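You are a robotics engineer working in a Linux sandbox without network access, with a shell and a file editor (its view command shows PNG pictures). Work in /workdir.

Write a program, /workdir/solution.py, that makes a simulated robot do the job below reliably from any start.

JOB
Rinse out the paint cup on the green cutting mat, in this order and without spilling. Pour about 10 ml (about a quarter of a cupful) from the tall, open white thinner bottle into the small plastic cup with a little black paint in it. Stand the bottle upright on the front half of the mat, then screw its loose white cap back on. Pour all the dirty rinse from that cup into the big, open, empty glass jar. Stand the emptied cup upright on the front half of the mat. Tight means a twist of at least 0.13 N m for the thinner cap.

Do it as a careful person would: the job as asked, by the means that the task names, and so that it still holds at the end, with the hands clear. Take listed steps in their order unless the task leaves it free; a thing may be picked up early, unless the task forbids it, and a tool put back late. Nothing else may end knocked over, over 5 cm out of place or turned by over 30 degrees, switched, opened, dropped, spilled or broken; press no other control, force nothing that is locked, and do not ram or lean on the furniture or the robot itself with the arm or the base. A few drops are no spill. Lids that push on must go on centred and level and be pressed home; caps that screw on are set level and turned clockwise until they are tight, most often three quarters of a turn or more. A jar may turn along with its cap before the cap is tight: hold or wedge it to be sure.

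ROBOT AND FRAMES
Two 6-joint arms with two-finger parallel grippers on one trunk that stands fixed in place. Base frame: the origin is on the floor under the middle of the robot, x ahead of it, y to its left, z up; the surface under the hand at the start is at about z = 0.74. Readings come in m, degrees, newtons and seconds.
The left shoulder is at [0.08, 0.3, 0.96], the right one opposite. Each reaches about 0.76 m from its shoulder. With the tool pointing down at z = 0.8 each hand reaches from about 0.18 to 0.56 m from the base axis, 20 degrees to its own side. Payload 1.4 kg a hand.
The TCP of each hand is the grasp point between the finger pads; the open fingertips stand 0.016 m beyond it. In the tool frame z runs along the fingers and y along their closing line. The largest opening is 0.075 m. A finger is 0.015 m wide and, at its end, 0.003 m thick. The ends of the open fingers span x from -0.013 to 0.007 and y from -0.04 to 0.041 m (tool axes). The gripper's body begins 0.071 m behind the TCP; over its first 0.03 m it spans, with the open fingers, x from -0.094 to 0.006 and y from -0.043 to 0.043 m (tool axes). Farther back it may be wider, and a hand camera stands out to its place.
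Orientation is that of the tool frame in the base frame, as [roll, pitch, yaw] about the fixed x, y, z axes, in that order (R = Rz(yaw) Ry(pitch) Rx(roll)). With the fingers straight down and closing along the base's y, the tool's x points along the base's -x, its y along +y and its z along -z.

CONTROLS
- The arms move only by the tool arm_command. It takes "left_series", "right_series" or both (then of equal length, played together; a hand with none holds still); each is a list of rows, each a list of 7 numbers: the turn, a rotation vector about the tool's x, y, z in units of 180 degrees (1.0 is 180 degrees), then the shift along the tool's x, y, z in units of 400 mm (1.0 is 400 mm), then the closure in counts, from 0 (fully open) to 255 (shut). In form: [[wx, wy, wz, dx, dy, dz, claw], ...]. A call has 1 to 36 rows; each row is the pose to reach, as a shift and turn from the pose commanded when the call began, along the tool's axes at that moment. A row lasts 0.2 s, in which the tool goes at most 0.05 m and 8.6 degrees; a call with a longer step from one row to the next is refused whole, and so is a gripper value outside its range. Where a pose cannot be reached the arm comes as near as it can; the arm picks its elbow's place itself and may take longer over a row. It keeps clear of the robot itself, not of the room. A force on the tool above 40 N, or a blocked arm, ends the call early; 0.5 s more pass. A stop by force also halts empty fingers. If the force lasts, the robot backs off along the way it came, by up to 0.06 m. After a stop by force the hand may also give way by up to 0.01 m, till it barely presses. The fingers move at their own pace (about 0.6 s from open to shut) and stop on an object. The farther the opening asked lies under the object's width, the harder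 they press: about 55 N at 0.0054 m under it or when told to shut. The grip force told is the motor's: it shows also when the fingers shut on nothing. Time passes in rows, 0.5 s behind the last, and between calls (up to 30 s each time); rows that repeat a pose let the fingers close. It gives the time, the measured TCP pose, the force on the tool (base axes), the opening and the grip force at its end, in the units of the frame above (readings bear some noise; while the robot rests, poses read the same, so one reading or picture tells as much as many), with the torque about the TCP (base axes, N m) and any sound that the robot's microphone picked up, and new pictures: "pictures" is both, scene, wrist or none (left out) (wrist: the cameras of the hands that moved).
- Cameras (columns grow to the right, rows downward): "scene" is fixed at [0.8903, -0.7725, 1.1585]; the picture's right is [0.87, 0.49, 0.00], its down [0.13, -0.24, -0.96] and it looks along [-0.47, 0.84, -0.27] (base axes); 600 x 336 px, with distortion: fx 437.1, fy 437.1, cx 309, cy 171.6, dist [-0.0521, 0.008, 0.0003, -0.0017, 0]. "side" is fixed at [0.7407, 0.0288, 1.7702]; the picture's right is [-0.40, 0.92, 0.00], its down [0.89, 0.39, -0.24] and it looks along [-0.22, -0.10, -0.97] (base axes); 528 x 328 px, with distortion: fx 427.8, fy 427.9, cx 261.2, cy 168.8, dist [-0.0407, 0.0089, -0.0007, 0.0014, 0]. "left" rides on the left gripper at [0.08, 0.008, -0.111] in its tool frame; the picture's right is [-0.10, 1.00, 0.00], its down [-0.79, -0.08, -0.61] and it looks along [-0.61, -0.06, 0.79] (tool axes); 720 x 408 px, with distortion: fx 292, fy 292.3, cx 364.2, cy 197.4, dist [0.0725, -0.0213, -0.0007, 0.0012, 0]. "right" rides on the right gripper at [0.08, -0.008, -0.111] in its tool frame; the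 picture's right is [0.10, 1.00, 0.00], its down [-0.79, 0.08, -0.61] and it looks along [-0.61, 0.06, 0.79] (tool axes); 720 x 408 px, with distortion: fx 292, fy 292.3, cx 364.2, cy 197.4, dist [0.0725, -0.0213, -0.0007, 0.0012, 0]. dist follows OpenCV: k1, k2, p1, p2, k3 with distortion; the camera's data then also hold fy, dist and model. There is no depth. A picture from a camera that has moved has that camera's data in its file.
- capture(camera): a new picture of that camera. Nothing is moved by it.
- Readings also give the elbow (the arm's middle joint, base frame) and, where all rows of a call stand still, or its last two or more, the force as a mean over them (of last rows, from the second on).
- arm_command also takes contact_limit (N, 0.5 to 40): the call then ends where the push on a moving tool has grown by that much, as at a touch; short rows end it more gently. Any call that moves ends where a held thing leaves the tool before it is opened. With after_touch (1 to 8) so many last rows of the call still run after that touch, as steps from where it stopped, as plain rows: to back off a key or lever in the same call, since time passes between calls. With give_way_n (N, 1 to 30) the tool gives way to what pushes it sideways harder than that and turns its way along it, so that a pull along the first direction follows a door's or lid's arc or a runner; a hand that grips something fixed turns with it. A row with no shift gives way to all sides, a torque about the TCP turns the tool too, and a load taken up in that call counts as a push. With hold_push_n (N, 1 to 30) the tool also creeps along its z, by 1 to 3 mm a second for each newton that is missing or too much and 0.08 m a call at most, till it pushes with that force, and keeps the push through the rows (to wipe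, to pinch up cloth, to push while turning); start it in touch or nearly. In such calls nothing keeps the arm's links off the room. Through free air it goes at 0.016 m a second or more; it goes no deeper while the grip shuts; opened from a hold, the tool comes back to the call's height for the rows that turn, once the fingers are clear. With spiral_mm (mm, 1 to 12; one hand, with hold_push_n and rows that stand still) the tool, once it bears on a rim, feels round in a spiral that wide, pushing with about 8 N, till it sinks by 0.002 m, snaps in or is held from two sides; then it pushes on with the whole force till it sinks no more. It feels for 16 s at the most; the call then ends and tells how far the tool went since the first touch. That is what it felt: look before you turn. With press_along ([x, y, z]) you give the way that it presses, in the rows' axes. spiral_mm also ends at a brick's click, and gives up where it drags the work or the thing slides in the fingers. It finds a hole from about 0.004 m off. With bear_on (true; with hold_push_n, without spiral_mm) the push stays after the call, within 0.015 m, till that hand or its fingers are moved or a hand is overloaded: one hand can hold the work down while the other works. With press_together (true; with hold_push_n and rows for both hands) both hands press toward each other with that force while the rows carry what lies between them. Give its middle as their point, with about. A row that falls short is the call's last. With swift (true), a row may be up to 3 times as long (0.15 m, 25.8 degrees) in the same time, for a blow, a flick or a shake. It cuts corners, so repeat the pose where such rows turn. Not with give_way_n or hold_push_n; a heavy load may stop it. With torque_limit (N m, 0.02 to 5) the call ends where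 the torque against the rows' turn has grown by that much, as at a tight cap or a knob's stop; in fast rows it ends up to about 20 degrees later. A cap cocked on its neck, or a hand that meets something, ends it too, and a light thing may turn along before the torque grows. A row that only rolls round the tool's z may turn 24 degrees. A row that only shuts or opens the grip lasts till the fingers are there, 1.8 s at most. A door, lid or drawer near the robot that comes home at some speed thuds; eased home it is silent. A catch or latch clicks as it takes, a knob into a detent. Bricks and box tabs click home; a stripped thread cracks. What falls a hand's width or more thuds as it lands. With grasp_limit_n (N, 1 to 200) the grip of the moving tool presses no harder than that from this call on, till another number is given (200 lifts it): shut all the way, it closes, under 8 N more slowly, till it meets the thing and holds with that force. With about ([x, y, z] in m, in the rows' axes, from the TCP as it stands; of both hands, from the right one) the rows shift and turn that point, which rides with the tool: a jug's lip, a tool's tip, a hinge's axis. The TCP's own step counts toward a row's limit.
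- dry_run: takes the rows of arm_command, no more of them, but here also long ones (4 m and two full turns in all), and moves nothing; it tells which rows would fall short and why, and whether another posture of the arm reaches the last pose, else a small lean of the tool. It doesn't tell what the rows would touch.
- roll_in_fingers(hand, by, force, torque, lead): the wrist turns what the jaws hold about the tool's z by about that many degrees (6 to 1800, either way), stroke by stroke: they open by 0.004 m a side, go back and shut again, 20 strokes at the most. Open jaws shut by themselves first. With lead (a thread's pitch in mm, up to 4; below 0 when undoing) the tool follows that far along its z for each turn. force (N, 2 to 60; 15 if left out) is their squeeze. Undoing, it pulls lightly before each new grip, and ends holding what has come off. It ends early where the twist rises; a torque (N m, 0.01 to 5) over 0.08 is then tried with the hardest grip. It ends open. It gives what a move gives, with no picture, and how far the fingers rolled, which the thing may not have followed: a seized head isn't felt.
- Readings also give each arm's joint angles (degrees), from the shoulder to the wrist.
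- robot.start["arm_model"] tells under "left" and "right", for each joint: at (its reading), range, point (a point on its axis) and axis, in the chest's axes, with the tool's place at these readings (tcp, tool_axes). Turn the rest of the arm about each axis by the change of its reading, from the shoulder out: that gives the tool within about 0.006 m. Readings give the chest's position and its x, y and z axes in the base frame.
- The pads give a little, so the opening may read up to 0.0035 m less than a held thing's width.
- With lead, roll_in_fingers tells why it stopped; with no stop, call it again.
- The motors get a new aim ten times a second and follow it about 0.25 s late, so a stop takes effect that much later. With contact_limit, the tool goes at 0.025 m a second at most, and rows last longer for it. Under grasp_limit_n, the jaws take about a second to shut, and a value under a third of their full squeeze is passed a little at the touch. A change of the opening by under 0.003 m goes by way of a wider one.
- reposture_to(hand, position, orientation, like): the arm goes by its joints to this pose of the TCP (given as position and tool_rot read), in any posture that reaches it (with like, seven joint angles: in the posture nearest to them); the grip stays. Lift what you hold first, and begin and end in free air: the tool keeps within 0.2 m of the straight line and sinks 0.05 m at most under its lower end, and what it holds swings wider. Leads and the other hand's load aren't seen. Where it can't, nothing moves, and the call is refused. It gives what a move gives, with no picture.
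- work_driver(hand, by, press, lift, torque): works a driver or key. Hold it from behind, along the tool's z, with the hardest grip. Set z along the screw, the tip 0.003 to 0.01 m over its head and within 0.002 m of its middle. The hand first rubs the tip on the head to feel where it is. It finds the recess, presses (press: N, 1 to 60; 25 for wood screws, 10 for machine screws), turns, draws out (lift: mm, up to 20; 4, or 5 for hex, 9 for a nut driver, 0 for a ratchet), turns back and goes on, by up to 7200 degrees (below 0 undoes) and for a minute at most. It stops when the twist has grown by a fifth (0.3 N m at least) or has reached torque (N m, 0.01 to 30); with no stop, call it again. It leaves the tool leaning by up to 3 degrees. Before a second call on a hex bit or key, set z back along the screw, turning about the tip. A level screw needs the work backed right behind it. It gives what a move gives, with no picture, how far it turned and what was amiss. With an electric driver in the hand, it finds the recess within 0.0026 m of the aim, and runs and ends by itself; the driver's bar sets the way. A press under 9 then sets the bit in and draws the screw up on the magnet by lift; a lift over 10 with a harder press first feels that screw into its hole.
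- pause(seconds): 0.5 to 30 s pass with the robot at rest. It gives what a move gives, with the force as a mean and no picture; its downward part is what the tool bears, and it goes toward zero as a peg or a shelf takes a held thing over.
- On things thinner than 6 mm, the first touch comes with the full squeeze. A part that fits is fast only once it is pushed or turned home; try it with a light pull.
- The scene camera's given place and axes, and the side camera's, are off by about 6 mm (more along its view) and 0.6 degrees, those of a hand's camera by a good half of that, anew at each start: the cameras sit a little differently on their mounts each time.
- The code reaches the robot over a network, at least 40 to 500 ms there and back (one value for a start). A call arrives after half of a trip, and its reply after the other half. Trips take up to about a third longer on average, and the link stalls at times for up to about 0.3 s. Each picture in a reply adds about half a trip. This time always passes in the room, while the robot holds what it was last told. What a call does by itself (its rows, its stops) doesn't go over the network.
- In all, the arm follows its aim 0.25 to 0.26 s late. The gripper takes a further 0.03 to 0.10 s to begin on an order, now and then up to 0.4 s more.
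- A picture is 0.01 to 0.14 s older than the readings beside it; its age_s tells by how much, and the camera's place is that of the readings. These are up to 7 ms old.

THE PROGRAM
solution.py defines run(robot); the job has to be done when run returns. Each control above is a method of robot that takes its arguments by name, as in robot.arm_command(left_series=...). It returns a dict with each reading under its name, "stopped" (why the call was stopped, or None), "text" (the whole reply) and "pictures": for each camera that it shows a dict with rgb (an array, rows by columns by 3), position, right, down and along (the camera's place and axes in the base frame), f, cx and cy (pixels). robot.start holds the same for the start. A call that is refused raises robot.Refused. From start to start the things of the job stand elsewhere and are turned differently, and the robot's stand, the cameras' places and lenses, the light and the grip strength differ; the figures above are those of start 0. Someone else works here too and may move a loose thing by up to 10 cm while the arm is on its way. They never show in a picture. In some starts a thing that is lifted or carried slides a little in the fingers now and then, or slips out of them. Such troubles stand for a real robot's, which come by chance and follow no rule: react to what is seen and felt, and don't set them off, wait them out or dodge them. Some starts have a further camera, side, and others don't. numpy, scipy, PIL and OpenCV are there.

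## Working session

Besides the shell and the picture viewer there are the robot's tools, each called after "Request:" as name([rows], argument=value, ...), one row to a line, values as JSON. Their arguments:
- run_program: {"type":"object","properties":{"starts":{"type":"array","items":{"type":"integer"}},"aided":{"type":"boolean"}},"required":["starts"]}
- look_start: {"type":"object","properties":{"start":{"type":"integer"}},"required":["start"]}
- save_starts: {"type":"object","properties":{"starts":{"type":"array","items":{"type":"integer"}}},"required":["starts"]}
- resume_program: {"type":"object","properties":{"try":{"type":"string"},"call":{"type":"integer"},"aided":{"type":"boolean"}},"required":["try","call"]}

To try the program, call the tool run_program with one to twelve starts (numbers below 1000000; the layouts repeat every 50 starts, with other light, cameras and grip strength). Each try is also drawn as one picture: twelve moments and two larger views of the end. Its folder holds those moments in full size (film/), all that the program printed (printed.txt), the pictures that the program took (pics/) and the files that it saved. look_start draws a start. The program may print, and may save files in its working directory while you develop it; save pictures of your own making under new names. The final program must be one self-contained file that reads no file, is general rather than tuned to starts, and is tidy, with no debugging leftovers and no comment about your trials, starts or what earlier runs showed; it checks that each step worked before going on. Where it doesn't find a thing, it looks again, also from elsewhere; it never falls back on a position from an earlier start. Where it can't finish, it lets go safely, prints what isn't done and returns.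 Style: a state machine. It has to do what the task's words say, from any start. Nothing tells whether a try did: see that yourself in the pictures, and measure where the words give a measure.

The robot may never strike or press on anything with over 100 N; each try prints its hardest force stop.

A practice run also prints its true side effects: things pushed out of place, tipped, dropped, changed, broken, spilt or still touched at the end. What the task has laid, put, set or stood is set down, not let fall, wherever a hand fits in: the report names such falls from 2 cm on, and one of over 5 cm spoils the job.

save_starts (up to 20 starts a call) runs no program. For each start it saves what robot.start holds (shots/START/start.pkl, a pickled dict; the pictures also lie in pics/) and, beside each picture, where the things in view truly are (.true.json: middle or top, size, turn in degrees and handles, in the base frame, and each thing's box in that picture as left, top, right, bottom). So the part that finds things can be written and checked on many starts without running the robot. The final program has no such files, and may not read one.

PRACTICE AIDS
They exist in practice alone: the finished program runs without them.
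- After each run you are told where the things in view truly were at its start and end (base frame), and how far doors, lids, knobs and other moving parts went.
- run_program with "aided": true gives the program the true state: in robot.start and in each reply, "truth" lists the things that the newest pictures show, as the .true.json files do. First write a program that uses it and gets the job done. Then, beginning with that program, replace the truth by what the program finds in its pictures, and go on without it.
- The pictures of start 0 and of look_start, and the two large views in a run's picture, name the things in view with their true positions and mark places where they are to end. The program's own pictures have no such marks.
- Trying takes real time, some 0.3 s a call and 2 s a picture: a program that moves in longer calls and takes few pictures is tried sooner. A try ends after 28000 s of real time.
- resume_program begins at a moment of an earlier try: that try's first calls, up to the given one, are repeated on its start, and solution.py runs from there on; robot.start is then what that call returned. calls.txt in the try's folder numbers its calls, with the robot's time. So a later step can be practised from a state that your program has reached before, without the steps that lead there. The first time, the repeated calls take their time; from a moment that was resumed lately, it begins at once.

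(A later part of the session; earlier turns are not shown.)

```bash
cd /workdir && wc -l src/*.py && cat src/f_job.py
```

```text
   133 src/a_base.py
   396 src/b_vision.py
   325 src/c_arm.py
   203 src/d_world.py
   419 src/e_plan.py
   647 src/f_job.py
  2123 total
# --------------------------------------------------------------------------- skills

# A hand this high passes over anything that stands on the mat.
SAFE_HEIGHT = 0.26


class Hands:
    """What the robot can do on the bench: look, take, tilt and put down."""

    def __init__(self, robot):
        self.body = Body(robot)
        self.bench = None
        self.pour = None

    def carrier(self, name):
        return next((arm for arm in self.body.arms if arm.held == name), None)

    def space(self, arm):
        other = self.body.other(arm)
        balls = Space(self.bench, other, {}, None, other.held, other.grip).bulk(other.q[None], other.opening)
        return Space(self.bench, arm, self.bench.things, balls, arm.held, arm.grip)

    def travel(self, arm, goal, least_height=0.0):
        self.body.play({arm: arm.timed(self.space(arm).route(goal, least_height), 0.5 if arm.held else 1.0)})

    def park(self, arm, least_height=0.0):
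        goal = rest_pose(arm, self.bench.middle)
        if distance(arm.tool[:3, 3], goal[:3, 3]) > 0.02:
            self.travel(arm, goal, least_height)

    def settle(self, arm, goal, tolerance, away=0.008 * UP):
        """Ends near the goal. Joints stick, so each correction backs off and comes anew."""
        self.body.move(arm, goal, 0.2, rest=1)
        for _ in range(4):
            note("settle", (arm.tool - goal)[:3, 3] * 1000, np.degrees(twist_between(goal, arm.tool)[3:]))
            if distance(arm.tool[:3, 3], goal[:3, 3]) < tolerance:
                break
            self.body.follow(arm, through(arm.tool, shifted(goal, away), goal), 0.1, rest=1)

    def look(self, arm):
        view = self.body.look(arm)
        view.obstruct(*self.space(arm).other_balls)
        return view

    def lose(self, name):
        self.bench.doubted.add(name)
        raise Setback(f"the {name} is no longer where it stood")

    def check(self, arm):
        """Takes a view, and makes sure that nothing in it has been moved."""
        view = self.look(arm)
        for name in self.bench.vanished(view):
            note("vanished", name, view=view, frame=self.bench.things[name])
            self.lose(name)
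        return view

    def confirm(self, arm, name):
        """Makes sure that the thing still stands where it was seen, and refines its place.

        Where its outline is faint, the other hand looks too.
        """
        view = self.check(arm)
        frame, sureness = recognise(view, name, self.bench.things[name])
        note("confirm", name, view.on_grid, sureness, (frame - self.bench.things[name])[:3, 3] * 1000, view=view, frame=frame)
        needed = 0.46 * 0.85 ** self.bench.false_alarms[name]
        if sureness < needed:
            second = self.check(self.body.other(arm))
            note("second", name, second.on_grid, recognise(second, name, self.bench.things[name])[1], view=second, frame=self.bench.things[name])
            if sureness + recognise(second, name, self.bench.things[name])[1] < 1.65 * needed:
                self.lose(name)
        if sureness > 0.38:
            self.bench.things[name] = standing(frame[:2, 3])
        return view

    def watch(self, arm, name, reach, elevation, heading):
        target = transform(self.bench.things[name], SHAPES[name].height / 3 * UP)
        self.travel(arm, decided(plan_look(self.space(arm), target, name, reach, elevation, heading), f"see the {name}"))
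        return self.confirm(arm, name)

    def measure_grip(self, arm):
        """Finds how the held thing sits in the fingers now."""
        shape = SHAPES[arm.held]
        for _ in range(3):
            if not arm.still_holds:
                raise Setback(f"the {arm.held} has slipped out of the fingers")
            view, before = self.look(arm), arm.load
            pivot = inverse(arm.grip)[2, 3]
            fits = [fit_shape([view], shape, before, 0.0015, 0.003, 1.5, pivot)]
            fits += [fit_shape([view], shape, before @ standing((0, 0), -slide), 0.003, 0.004, 5, pivot)
                     for slide in np.arange(0, 0.2 * shape.height, 0.007)]
            frame, support = max(fits, key=lambda fit: fit[1] + 0.06 * (fit is fits[0]))
            note("grip", arm.held, support, arm.opening * 1000, twist_between(arm.grip, inverse(arm.tool) @ frame) * ([1000] * 3 + [57.3] * 3), np.array([f[1] for f in fits]), view=view, frame=frame)
            if support > 0.38:
                arm.grip = inverse(arm.tool) @ frame
                if distance(transform(before, pivot * UP), transform(frame, pivot * UP)) < 0.008:
                    break
            self.body.wait(arm, 4)
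        return view

    def grasp(self, reach, name, force):
        """Closes the fingers on a standing thing, looking on the way in that it is still there."""
        arm, shape = reach.arm, SHAPES[name]
        planned = self.bench.things[name][:3, 3]
        self.watch(arm, name, 0.26, 25 if shape is BOTTLE else 45, facing(reach.tool))
        self.travel(arm, reach.before)
        self.confirm(arm, name)
        arm.way_out = reach.before
        self.settle(arm, shifted(reach.tool, self.bench.things[name][:3, 3] - planned), 0.003 if shape is BOTTLE else 0.002,
                    0.15 * (reach.before - reach.tool)[:3, 3])
        self.confirm(arm, name)
        self.close_on(arm, name, force)

    def close_on(self, arm, name, force):
        self.body.set_grip(arm, 0, force)
        note("grasped", name, arm.opening * 1000)
        if not -0.009 < arm.opening - 2 * SHAPES[name].radius < 0.004:
            raise Setback(f"the fingers did not close on the {name}")

    def take(self, reach, name):
        arm = reach.arm
        self.grasp(reach, name, GRASPS[name].force)
        grip = inverse(arm.tool) @ self.bench.things.pop(name)
        off_centre = transform(grip, inverse(grip)[2, 3] * UP)[1]
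        arm.held, arm.grip, arm.width, arm.way_out = name, shifted(grip, (0, -off_centre, 0)), arm.opening, None
        arm.lift, arm.lift_point = WEIGHTS[name], transform(grip, SHAPES[name].height / 4 * UP)
        self.body.move(arm, shifted(arm.tool, CARRY_HEIGHT * UP), 0.2, rest=2)
        self.measure_grip(arm)
        self.check(self.body.other(arm))

    def tilting(self, arm, tilt, pace):
        """The timed path that brings the held vessel to this tilt of the pour."""
        now = tilt_of(arm.load)
        tilts = np.linspace(now, tilt, int(abs(tilt - now) / 5) + 2)[1:]
        return arm.timed(arm.reach(self.pour.tools(tilts, arm.grip)), pace)

    def tilt(self, arm, tilt, pace, **options):
        self.body.play({arm: self.tilting(arm, tilt, pace)}, **options)

    def splash(self, arm, tilt):
        """Tilts the bottle for a moment and back in one call, so that no delay can prolong the flow."""
        path, ready = self.tilting(arm, tilt, 0.5), arm.reach(self.pour.tools(READY_TILT, arm.grip))
        if self.space(arm).clearance(path, "cup").min() < 0.002:
            raise Setback("there is no more room to tilt the bottle")
        way_back = path[::-1] + np.linspace(0, ready[0] - path[0], len(path))
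        self.body.play({arm: np.vstack([path, path[-1], path[-1], way_back])}, learn=0, rest=3)

    def let_go(self, arm):
        arm.held, arm.lift = None, 0.0
        if arm.claw:
            self.body.set_grip(arm, FULL_OPENING)
        way_out, arm.way_out = arm.way_out, None
        if way_out is not None:
            self.body.move(arm, way_out, 0.3)

    def put_down(self, arm, *prospects):
        """Stands the held thing where the later steps that the prospects plan have room."""
        body, name = self.body, arm.held
        self.check(body.other(arm))
        frame = decided(plan_site(self.space(arm), *prospects) or plan_site(self.space(arm)), f"stand the {name}")
        note("site", name, frame[:2, 3] * 1000)
        self.travel(arm, shifted(frame, 0.03 * UP) @ inverse(arm.grip))
        self.measure_grip(arm)
        for height, pace, lift in ((0.008, 0.15, arm.lift), (-0.0015, 0.05, arm.lift), (-0.0025, 0.02, 0.0)):
            arm.lift = lift
            body.move(arm, shifted(frame, height * UP) @ inverse(arm.grip), pace, learn=0.5 * (height > 0))
            note("down", (arm.load - frame)[:3, 3] * 1000, tilt_of(arm.load), arm.force)
        if arm.load[2, 3] > 0.012 or tilt_of(arm.load) > 8:
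            raise Setback(f"the {name} does not come to stand on the mat")
        self.bench.things[name] = standing(arm.load[:2, 3])
        arm.way_out = backed_off(frame @ inverse(arm.grip), GRASPS[name])
        self.let_go(arm)
        self.confirm(arm, name)
        self.park(arm)


# --------------------------------------------------------------------------- the job

DOSE, LEAST_DOSE, LARGEST_SPLASH, DREGS = 10.0, 9.5, 1.6, 0.8  # ml
FIRST_TILT, LAST_TILT = 83, 90
TIGHTENING_TORQUE = 0.2  # N m
TURNING_GRIP = 20  # N; with this squeeze the fingers slip before they could strip the thread
LEAST_CAP_TURN = 220
SHOULDER, WRIST = [1], [3, 4]
# Where the cap is slid to in search of the neck: to the side and ahead. Sight is least sure about the distance.
SEARCH_PATTERN = 0.0011 * np.array([(aside, ahead) for aside in (0, 1, -1) for ahead in (-1, -2, -3, 0, 1, 2, 3)])
# Pairs of viewpoints for a survey: how far to the hand's own side it aims, how far it turns inward, its elevation.
VIEWPOINTS = (((0.13, 0, 48), (0.08, 40, 52)), ((0.18, -10, 58), (-0.05, 50, 46)), ((0.0, 20, 62), (-0.12, 35, 40)))


class Job(Hands):
    """The state machine. Each state is a method that returns the next state."""

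    MOST_SETBACKS, MOST_STATES = 12, 70

    def __init__(self, robot):
        super().__init__(robot)
        self.paint, self.onset = None, FIRST_TILT
        self.poured = self.dose_checked = self.cap_on = self.cap_tight = self.emptied = False
        self.capping = None
        self.cap_turn = self.setbacks = 0

    def run(self):
        state = self.first_survey
        for _ in range(self.MOST_STATES):
            note("STATE", state.__name__, _time.process_time())
            try:
                state = state()
            except Setback as setback:
                print(f"{state.__name__}: {setback}")
                note("SETBACK", setback)
                self.setbacks += 1
                state = self.recover if self.bench and self.setbacks < self.MOST_SETBACKS else None
            if state is None:
                break
        self.finish()

    def in_place(self, name):
        return bool(self.bench) and name in self.bench.things and self.bench.on_front_half(self.bench.things[name][:3, 3])

    def next_step(self):
        if self.paint is None:
            return self.measure_paint
        if self.carrier("bottle"):
            return self.stand_bottle if self.poured else self.aim_bottle
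        if self.carrier("cap"):
            return self.steady_bottle
        if self.carrier("cup"):
            return self.empty_cup if self.cap_tight and not self.emptied else self.stand_cup
        if not (self.poured and self.in_place("bottle")):
            return self.take_bottle
        if not self.dose_checked:
            return self.check_dose
        if not self.cap_tight:
            return self.steady_bottle if self.cap_on else self.take_cap
        return self.inspect if self.emptied and self.in_place("cup") else self.take_cup

    # Plans for the steps, with whichever arm suits, for things that stand as given.

    def by_either_arm(self, things, first, plan):
        arms = first, self.body.other(first)
        return first_choice(plan(Space(self.bench, arm, things), other) for arm, other in (arms, arms[::-1]))

    def plan_filling(self, things):
        return self.by_either_arm(things, self.body.left, lambda space, other: plan_take_and_pour(space, "bottle", "cup", other))

    def plan_closing(self, things):
        return self.by_either_arm(things, self.body.right, plan_take_cap if "cap" in things else
                                  lambda space, other: first_choice(plan_capping(space, other, GRASPS["cap"].pitches)))

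    def plan_emptying(self, things):
        return self.by_either_arm(without(things, "cap"), self.body.right,
                                  lambda space, other: plan_take_and_pour(space, "cup", "jar", other))

    def plan_shifting(self, things, name):
        return self.by_either_arm(things, self.body.left, lambda space, _: plan_grasp(space, name, GRASPS[name]))

    # The states.

    def first_survey(self):
        """Calibrates both arms on the mat's grid and finds the things."""
        body = self.body
        views = {name: View(picture) for name, picture in body.robot.start["pictures"].items()}
        for arm in body.arms:
            views[arm.side].attach(views[arm.side].pose @ inverse(arm.mount), arm.opening)
        self.bench = Bench(*mat_bounds(views.values()))
        replies = [body.play({arm: arm.timed(arm.solve(look_pose(arm, *self.viewpoint(arm, *each)))[0], 1) for arm in body.arms},
                             rest=1, pictures="wrist") for each in VIEWPOINTS[0]]
        views = []
        for arm in body.arms:
            arm.mount = fit_mount([reply["pictures"][arm.side] for reply in replies], arm.mount)
            for reply in replies:
                arm.read(reply)
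                views.append(body.look(arm, reply["pictures"][arm.side]))
        self.take_stock(views)
        for arm in body.arms:
            self.park(arm)
        return self.next_step()

    def viewpoint(self, arm, aside, inward, elevation):
        side = np.sign(arm.points[0, 1])
        return self.bench.middle + (0, side * aside, 0), 0.42, elevation, -side * inward

    def take_stock(self, views):
        bench, views = self.bench, [view for view in views if view.on_grid]
        if len(views) < 2:
            raise Setback("the mat's grid is not seen")
        names = [name for name in SHAPES if not (self.carrier(name) or name == "cap" and self.cap_on)]
        hands_free = not any(arm.held for arm in self.body.arms)
        if not bench.things:
            bench.low, bench.high = mat_bounds(views)
        bench.take_stock(views, names)
        if hands_free:
            bench.map_clutter(views)
        note("things", *[x for k, v in self.bench.things.items() for x in (k, v[:2, 3] * 1000)], view=views, things=dict(bench.things), bounds=(bench.low, bench.high))
        for name in names:
            if name not in bench.things and name != "spare cup":
                raise Setback(f"the {name} is not seen")

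    def recover(self):
        """Stops any flow, draws the empty hands back and rights what is still held."""
        arms = sorted(self.body.arms, key=lambda arm: -arm.tool[2, 3])
        for arm in arms:
            if self.carries_liquid(arm) and tilt_of(arm.load) > READY_TILT + 5:
                self.tilt(arm, READY_TILT, 0.6)
        # An arm that is hindered tries again when the other has gone.
< truncated lines 314-349 >
...iew, self.bench.things["cup"]), view=view, frame=self.bench.things["cup"])
        return liquid_in(view, self.bench.things["cup"]) or 0.0

    def check_paint_cup(self):
        """Makes sure that the cup is the one with the paint; gives the millilitres in it."""
        amount = self.look_into_cup()
        if amount < DREGS:
            self.bench.swap_cups()
            raise Setback("there is no paint in that cup")
        return amount

    def measure_paint(self):
        self.paint = self.check_paint_cup()
        return self.next_step()

    def take_bottle(self):
        plan = self.plan_shifting(self.bench.things, "bottle") if self.poured else self.plan_filling(self.bench.things)
        if not plan and not self.poured:
            return self.take_cup
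        self.take(decided(plan, "take the bottle"), "bottle")
        return self.next_step()

    def aim_bottle(self):
        """Tilts the bottle over the cup, but not so far that it runs."""
        arm = self.carrier("bottle")
        plan = plan_pour(self.space(arm), "cup", self.body.other(arm))
        if not plan:
            return self.stand_bottle
        self.pour = plan.value
        self.travel(arm, self.pour.tools(0, arm.grip)[0], arm.tool[2, 3] - arm.load[2, 3] + CARRY_HEIGHT)
        self.check(self.body.other(arm))
        for tilt in (35, READY_TILT):
            self.tilt(arm, tilt, 0.6)
            self.measure_grip(arm)
        return self.watch_cup

    def watch_cup(self):
        """The free hand goes where it sees into the cup, provided that the pour still suits the grip."""
        arm = self.carrier("bottle")
        watcher = self.body.other(arm)
        tools, rises = self.pour.course((READY_TILT, LAST_TILT), arm.grip)
        outlook = plan_watch(self.space(watcher), self.space(arm), self.pour, (54, 57, 49)[self.setbacks % 3])
        note("pour", self.pour.heading, wrapped(self.pour.spin + facing(inverse(arm.grip))), tilt_of(inverse(arm.grip)) - 90, rises[-1] * 1000, self.paint)
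        if not outlook or rises[-1] > 1.3 * MOST_RISE or self.space(arm).beside(None).room([tools], "cup")[0] < LEAST_ROOM / 2:
            return self.right_bottle
        self.travel(watcher, outlook.value)
        return self.pour_thinner

    def thinner_in_cup(self, watcher):
        view = self.confirm(watcher, "cup")
        self.pour = self.pour._replace(place=self.bench.things["cup"][:3, 3])
        amount = liquid_in(view, self.bench.things["cup"])
        note("level", amount, tilt_of(self.body.other(watcher).load), view=view, frame=self.bench.things["cup"], bottle=self.body.other(watcher).load)
        if amount is None:
            raise Setback("the level in the cup is not seen")
        return amount - self.paint

    def pour_thinner(self):
        """Pours splash by splash, sizing each by what the last one brought into the cup."""
        arm = self.carrier("bottle")
        watcher, grip = self.body.other(arm), arm.grip
        self.onset = max(FIRST_TILT, self.onset - 0.5)
        amount = at_first = max(0, self.thinner_in_cup(watcher))
        while amount < LEAST_DOSE:
            self.measure_grip(arm)
            if distance(grip[:3, 2], arm.grip[:3, 2]) > np.radians(2.5):
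                return self.watch_cup
            # The flow grows with the square of the tilt beyond its onset, which rises as the bottle empties.
            wanted = min(0.4 * (DOSE - amount), LARGEST_SPLASH)
            tilt = self.onset + 0.065 * amount + 0.5 * np.sqrt(wanted)
            if tilt > LAST_TILT:
                raise Setback("no thinner is seen running into the cup")
            note("splash", tilt, 0)
            self.splash(arm, tilt)
            gain = self.thinner_in_cup(watcher) - amount
            if gain < -2.5:
                raise Setback("the level in the cup is not clear")
            amount += gain
            self.onset += 0.1 * (wanted - gain) if amount > at_first + 1 else 0.3 * np.sqrt(wanted)
        self.poured = True
        return self.right_bottle

    def right_bottle(self):
        arm = self.carrier("bottle")
        self.park(self.body.other(arm))
        self.tilt(arm, 0, 0.6)
        self.measure_grip(arm)
        return self.next_step()

    def check_dose(self):
        self.poured = self.dose_checked = self.check_paint_cup() - self.paint > LEAST_DOSE - 1.3
        return self.next_step()

    def stand_bottle(self):
        unhindered = self.plan_emptying(self.bench.things)

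        def can_be_closed(things):
            return self.plan_closing(things) or roundabout(self.plan_shifting(things, "cap"),
                                                           self.plan_closing(without(things, "cap")))

        def leaves_cup_free(things):
            if plan := unhindered and self.plan_emptying(things):
                return Choice(AMPLE_ROOM - unhindered.merit + plan.merit, None)
            return roundabout(self.plan_shifting(things, "cup"))

        needs = {self.plan_filling: not self.poured,
                 self.plan_closing if self.cap_on else can_be_closed: self.poured and not self.cap_tight,
                 leaves_cup_free: self.poured and not self.emptied}
        self.put_down(self.carrier("bottle"), *(prospect for prospect, needed in needs.items() if needed))
        return self.next_step()

    def take_cap(self):
        things = self.bench.things
        plan = self.plan_closing(things)
        if not plan and self.plan_closing(without(things, "cap")):
            plan = self.plan_shifting(things, "cap")
        if not plan:
            return self.take_bottle
        self.take(plan.value, "cap")
        return self.next_step()

    def steady_bottle(self):
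        """One hand goes over the neck, and the other holds the bottle so that it cannot turn."""
        things, arm = self.bench.things, self.carrier("cap")
        if arm:
            pitch = tilt_of(inverse(arm.grip)) - 90
            plan = first_choice(plan_capping(Space(self.bench, arm, things), self.body.other(arm), [pitch]))
        else:
            plan = self.plan_closing(things)
        if not (plan and self.in_place("bottle")):
            return self.stand_cap if arm else self.take_bottle
        self.capping = arm, pitch, heading, hold = plan.value
        self.travel(arm, stroke_pose(things["bottle"][:3, 3], heading - STROKE, pitch, 0.045), CAP_HOVER + 0.03)
        self.grasp(hold, "bottle", STEADYING.force)
        self.find_neck()
        return self.tighten_cap if self.cap_on else self.set_cap_on

    def stand_cap(self):
        self.put_down(self.carrier("cap"), self.plan_closing)
        return self.next_step()

    def find_neck(self):
        arm, pitch, heading, _ = self.capping
        frame, views = self.bench.things["bottle"], []
        for turn in (STROKE, 0):
            self.body.move(arm, stroke_pose(frame[:3, 3], heading - turn, pitch, 0.033), 0.6)
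            views.append(self.measure_grip(arm) if arm.held else self.look(arm))
        frame, _ = fit_shape(views, BOTTLE, frame, 0.003)
        shape, height, play = (CAP, (CAP_SET + CAP_HOME) / 2, 0.002) if self.cap_on else (NECK, 0, 0.0005)
        found, support = fit_shape(views, shape, shifted(frame, height * UP), 0.0015, play)
        note("neck", support, (frame - self.bench.things["bottle"])[:3, 3] * 1000, (found - frame)[:3, 3] * 1000, [v.on_grid for v in views], view=views, frame=found)
        if support < 0.4:
            self.cap_on = False
            raise Setback("the top of the bottle does not look as it should")
        self.bench.things["bottle"] = standing(found[:2, 3])

    def steer_cap(self, arm, place):
        """Brings the held cap over the place by the wrist alone; ends early if it sinks over the neck."""
        for _ in range(6):
            miss = (place - arm.load[:3, 3])[:2]
            note("steer", miss * 1000, arm.load[2, 3] * 1000, arm.force[2])
            if np.linalg.norm(miss) < 0.0004 or arm.load[2, 3] < CAP_CAUGHT:
                break
            self.body.inch(arm, WRIST, [0, 1], 0.8 * miss)

    def feel_for_neck(self, arm, neck):
        """Lowers the cap lightly; if it bears on the rim, slides it about. Tells whether it sank over the neck."""
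        self.body.inch(arm, SHOULDER, [2], [-0.003])
        self.steer_cap(arm, neck)
        for _ in range(2):
            if arm.load[2, 3] > CAP_CAUGHT:
                self.body.inch(arm, SHOULDER, [2], [CAP_CAUGHT - 0.001 - arm.load[2, 3]])
        for aside, ahead in SEARCH_PATTERN:
            if arm.load[2, 3] < CAP_CAUGHT:
                break
            self.steer_cap(arm, neck + about_z(facing(arm.tool)) @ (ahead, aside, 0))
        note("felt", (arm.load[:3, 3] - neck) * 1000)
        return arm.load[2, 3] < CAP_CAUGHT

    def set_cap_on(self):
        """Sets the cap level on the neck and starts it on its thread."""
        body, arm, heading = self.body, self.capping.arm, self.capping.heading
        neck = self.bench.things["bottle"][:3, 3]

        def tool(place, height, turn=0):
            release = inverse(arm.grip)
            return pose(about_z(heading - turn - facing(release)), [*place[:2], height]) @ release

        for _ in range(2):
            self.settle(arm, tool(neck, BOTTLE.height + 0.009), 0.003)
            if self.feel_for_neck(arm, neck):
                arm.lift = -3
                body.move(arm, tool(arm.load[:3, 3], CAP_SET - 0.001), 0.04, learn=0)
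                view = self.measure_grip(arm)
                note("seat", (arm.load[:3, 3] - neck) * 1000, tilt_of(arm.load), arm.force, view=view, frame=arm.load)
            if arm.load[2, 3] < CAP_SET + 0.003 and tilt_of(arm.load) < 7:
                turns = [tool(neck, CAP_SET - 0.002, turn) for turn in range(0, STROKE + 1, 5)]
                self.cap_turn = 0
                if self.turn_cap(turns[1:]):
                    arm.lift = 0.0
                    body.move(arm, tool(neck, CAP_SET, STROKE), 0.1, learn=0)
                    self.cap_on, arm.held = True, None
                    return self.tighten_cap
                body.move(arm, turns[0], 0.5, learn=0)
            arm.lift = 0.0
            body.move(arm, shifted(arm.tool, (CAP_HOVER - arm.load[2, 3]) * UP), 0.15, learn=0)
            self.measure_grip(arm)
        raise Setback("the cap does not go onto the neck")

    def turn_cap(self, tools):
        """Turns the gripped cap through these tool poses; tells whether it went along freely."""
        arm = self.capping.arm
        start = arm.tool
        try:
            self.body.follow(arm, tools, 0.7, learn=0, torque_limit=TIGHTENING_TORQUE)
            return True
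        except Stop as stop:
            note("stop", str(stop)[:17])
            if "torque" not in str(stop):
                raise
            return False
        finally:
            self.cap_turn = max(0, self.cap_turn - np.degrees(twist_between(start, arm.tool)[5]))
            note("stroke", self.cap_turn, (transform(arm.tool, GRASPS["cap"].point) - self.bench.things["bottle"][:3, 3]) * 1000, arm.torque[2], self.capping.hold.arm.torque[2])

    def make_stroke(self, turns):
        """Takes a new grip of the cap and turns it; tells whether it went along freely."""
        arm, pitch, heading, _ = self.capping
        first, *others = (stroke_pose(self.bench.things["bottle"][:3, 3], heading - turn, pitch) for turn in turns)
        arm.way_out = shifted(first, 0.03 * UP)
        self.body.set_grip(arm, STROKE_OPENING)
        self.body.follow(arm, straight(arm.tool, first, GRASPS["cap"].point))
        self.settle(arm, first, 0.002)
        self.close_on(arm, "cap", TURNING_GRIP)
        return self.turn_cap(others)

    def tighten_cap(self):
        """Turns the cap stroke by stroke until it has withstood the tightening torque twice running."""
        arm, hold, free = self.capping.arm, self.capping.hold, []
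        while free[-2:] != [False, False]:
            if len(free) > 12:
                raise Setback("the cap does not become tight")
            free.append(self.make_stroke(range(0, STROKE + 1, 5)))
        if self.cap_turn < LEAST_CAP_TURN:
            for _ in range(int(self.cap_turn / STROKE) + 2):
                self.make_stroke(range(STROKE, -1, -5))
            raise Setback("the cap bound before it was home, and has been turned back")
        self.cap_tight = True
        for step in (self.let_go, self.park):
            step(arm)
            step(hold.arm)
        return self.next_step()

    def take_cup(self):
        if not self.emptied:
            self.check_paint_cup()
        plan = self.cap_tight and not self.emptied and self.plan_emptying(self.bench.things)
        self.take(decided(plan or self.plan_shifting(self.bench.things, "cup"), "take the cup"), "cup")
        return self.next_step()

    def empty_cup(self):
        arm = self.carrier("cup")
        plan = plan_pour(self.space(arm), "jar", self.body.other(arm))
        if not plan:
            return self.stand_cup
        self.pour = plan.value
        self.travel(arm, self.pour.tools(0, arm.grip)[0])
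        self.measure_grip(arm)
        self.confirm(arm, "jar")
        self.pour = self.pour._replace(place=self.bench.things["jar"][:3, 3])
        for tilt, pace, rest in ((35, 0.5, 0), (65, 0.2, 0), (FULL_TILTS[CUP], 0.3, 18)):
            self.tilt(arm, tilt, pace, rest=rest)
            self.measure_grip(arm)
        self.tilt(arm, 0, 0.7)
        self.emptied = True
        return self.next_step()

    def stand_cup(self):
        arm = self.carrier("cup")
        prospects = [] if self.emptied else [self.plan_emptying if self.poured else self.plan_filling]
        self.put_down(arm, *prospects)
        return self.next_step()

    def inspect(self):
        """Looks that the cup is empty, and that all still stands where it was put."""
        self.emptied = self.look_into_cup() < DREGS
        for arm in self.body.arms:
            self.check(arm)
        return None if self.emptied else self.take_cup

    def finish(self):
        """Puts down what is still held, draws the hands back and tells what is not done."""
        for arm in sorted(self.body.arms, key=lambda arm: (arm.still_holds, -arm.tool[2, 3])) if self.bench else ():
            try:
                if arm.still_holds:
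                    self.put_down(arm)
                self.let_go(arm)
                self.park(arm, SAFE_HEIGHT)
            except Setback as setback:
                print(f"The {arm.side} hand stays where it is: {setback}")
        steps = {"pouring the thinner": self.poured, "standing the bottle": self.poured and self.in_place("bottle"),
                 "screwing the cap on": self.cap_tight, "emptying the cup": self.emptied,
                 "standing the cup": self.emptied and self.in_place("cup")}
        undone = [step for step, done in steps.items() if not done]
        print("Not done: " + ", ".join(undone) if undone else "All steps are done.")
```

```bash
cd /workdir && sed -n 305,355p src/f_job.py
```

```text
        # An arm that is hindered tries again when the other has gone.
        for arm in [arm for arm in sorted(arms, key=self.carries_liquid) if not succeeds(self.stand_down, arm)]:
            self.stand_down(arm)
        return self.survey

    def carries_liquid(self, arm):
        return arm.still_holds and arm.held != "cap"

    def stand_down(self, arm):
        if not arm.still_holds:
            self.let_go(arm)
        if not self.carries_liquid(arm):
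            self.park(arm, SAFE_HEIGHT)
        elif self.pour and tilt_of(arm.load) > 15:
            self.tilt(arm, 0, 0.6)

    def survey(self):
        """Finds the things anew with the free hands; each survey looks from other places than the last."""
        views = []
        for arm in (arm for arm in self.body.arms if not arm.held):
            views.append(self.look(arm))
            for each in VIEWPOINTS[(self.setbacks - bool(self.body.origin is not None)) % len(VIEWPOINTS)]:
                target, *outlook = self.viewpoint(arm, *each)
                if choice := plan_look(self.space(arm), target, None, *outlook):
                    self.travel(arm, choice.value, SAFE_HEIGHT)
                    views.append(self.look(arm))
            self.park(arm, SAFE_HEIGHT)
        self.take_stock(views)
        return self.next_step()

    def look_into_cup(self):
        """The millilitres in the cup, seen from close by."""
        place = self.bench.things["cup"][:3, 3]
        arm = min(self.body.arms, key=lambda arm: distance(arm.points[0], place))
        view = self.watch(arm, "cup", 0.2, 57, bearing(arm, place))
        self.park(arm)
        note("left", liquid_in(view, self.bench.things["cup"]), view=view, frame=self.bench.things["cup"])
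        return liquid_in(view, self.bench.things["cup"]) or 0.0

    def check_paint_cup(self):
        """Makes sure that the cup is the one with the paint; gives the millilitres in it."""
        amount = self.look_into_cup()
        if amount < DREGS:
            self.bench.swap_cups()
            raise Setback("there is no paint in that cup")
        return amount

    def measure_paint(self):
        self.paint = self.check_paint_cup()
        return self.next_step()
```

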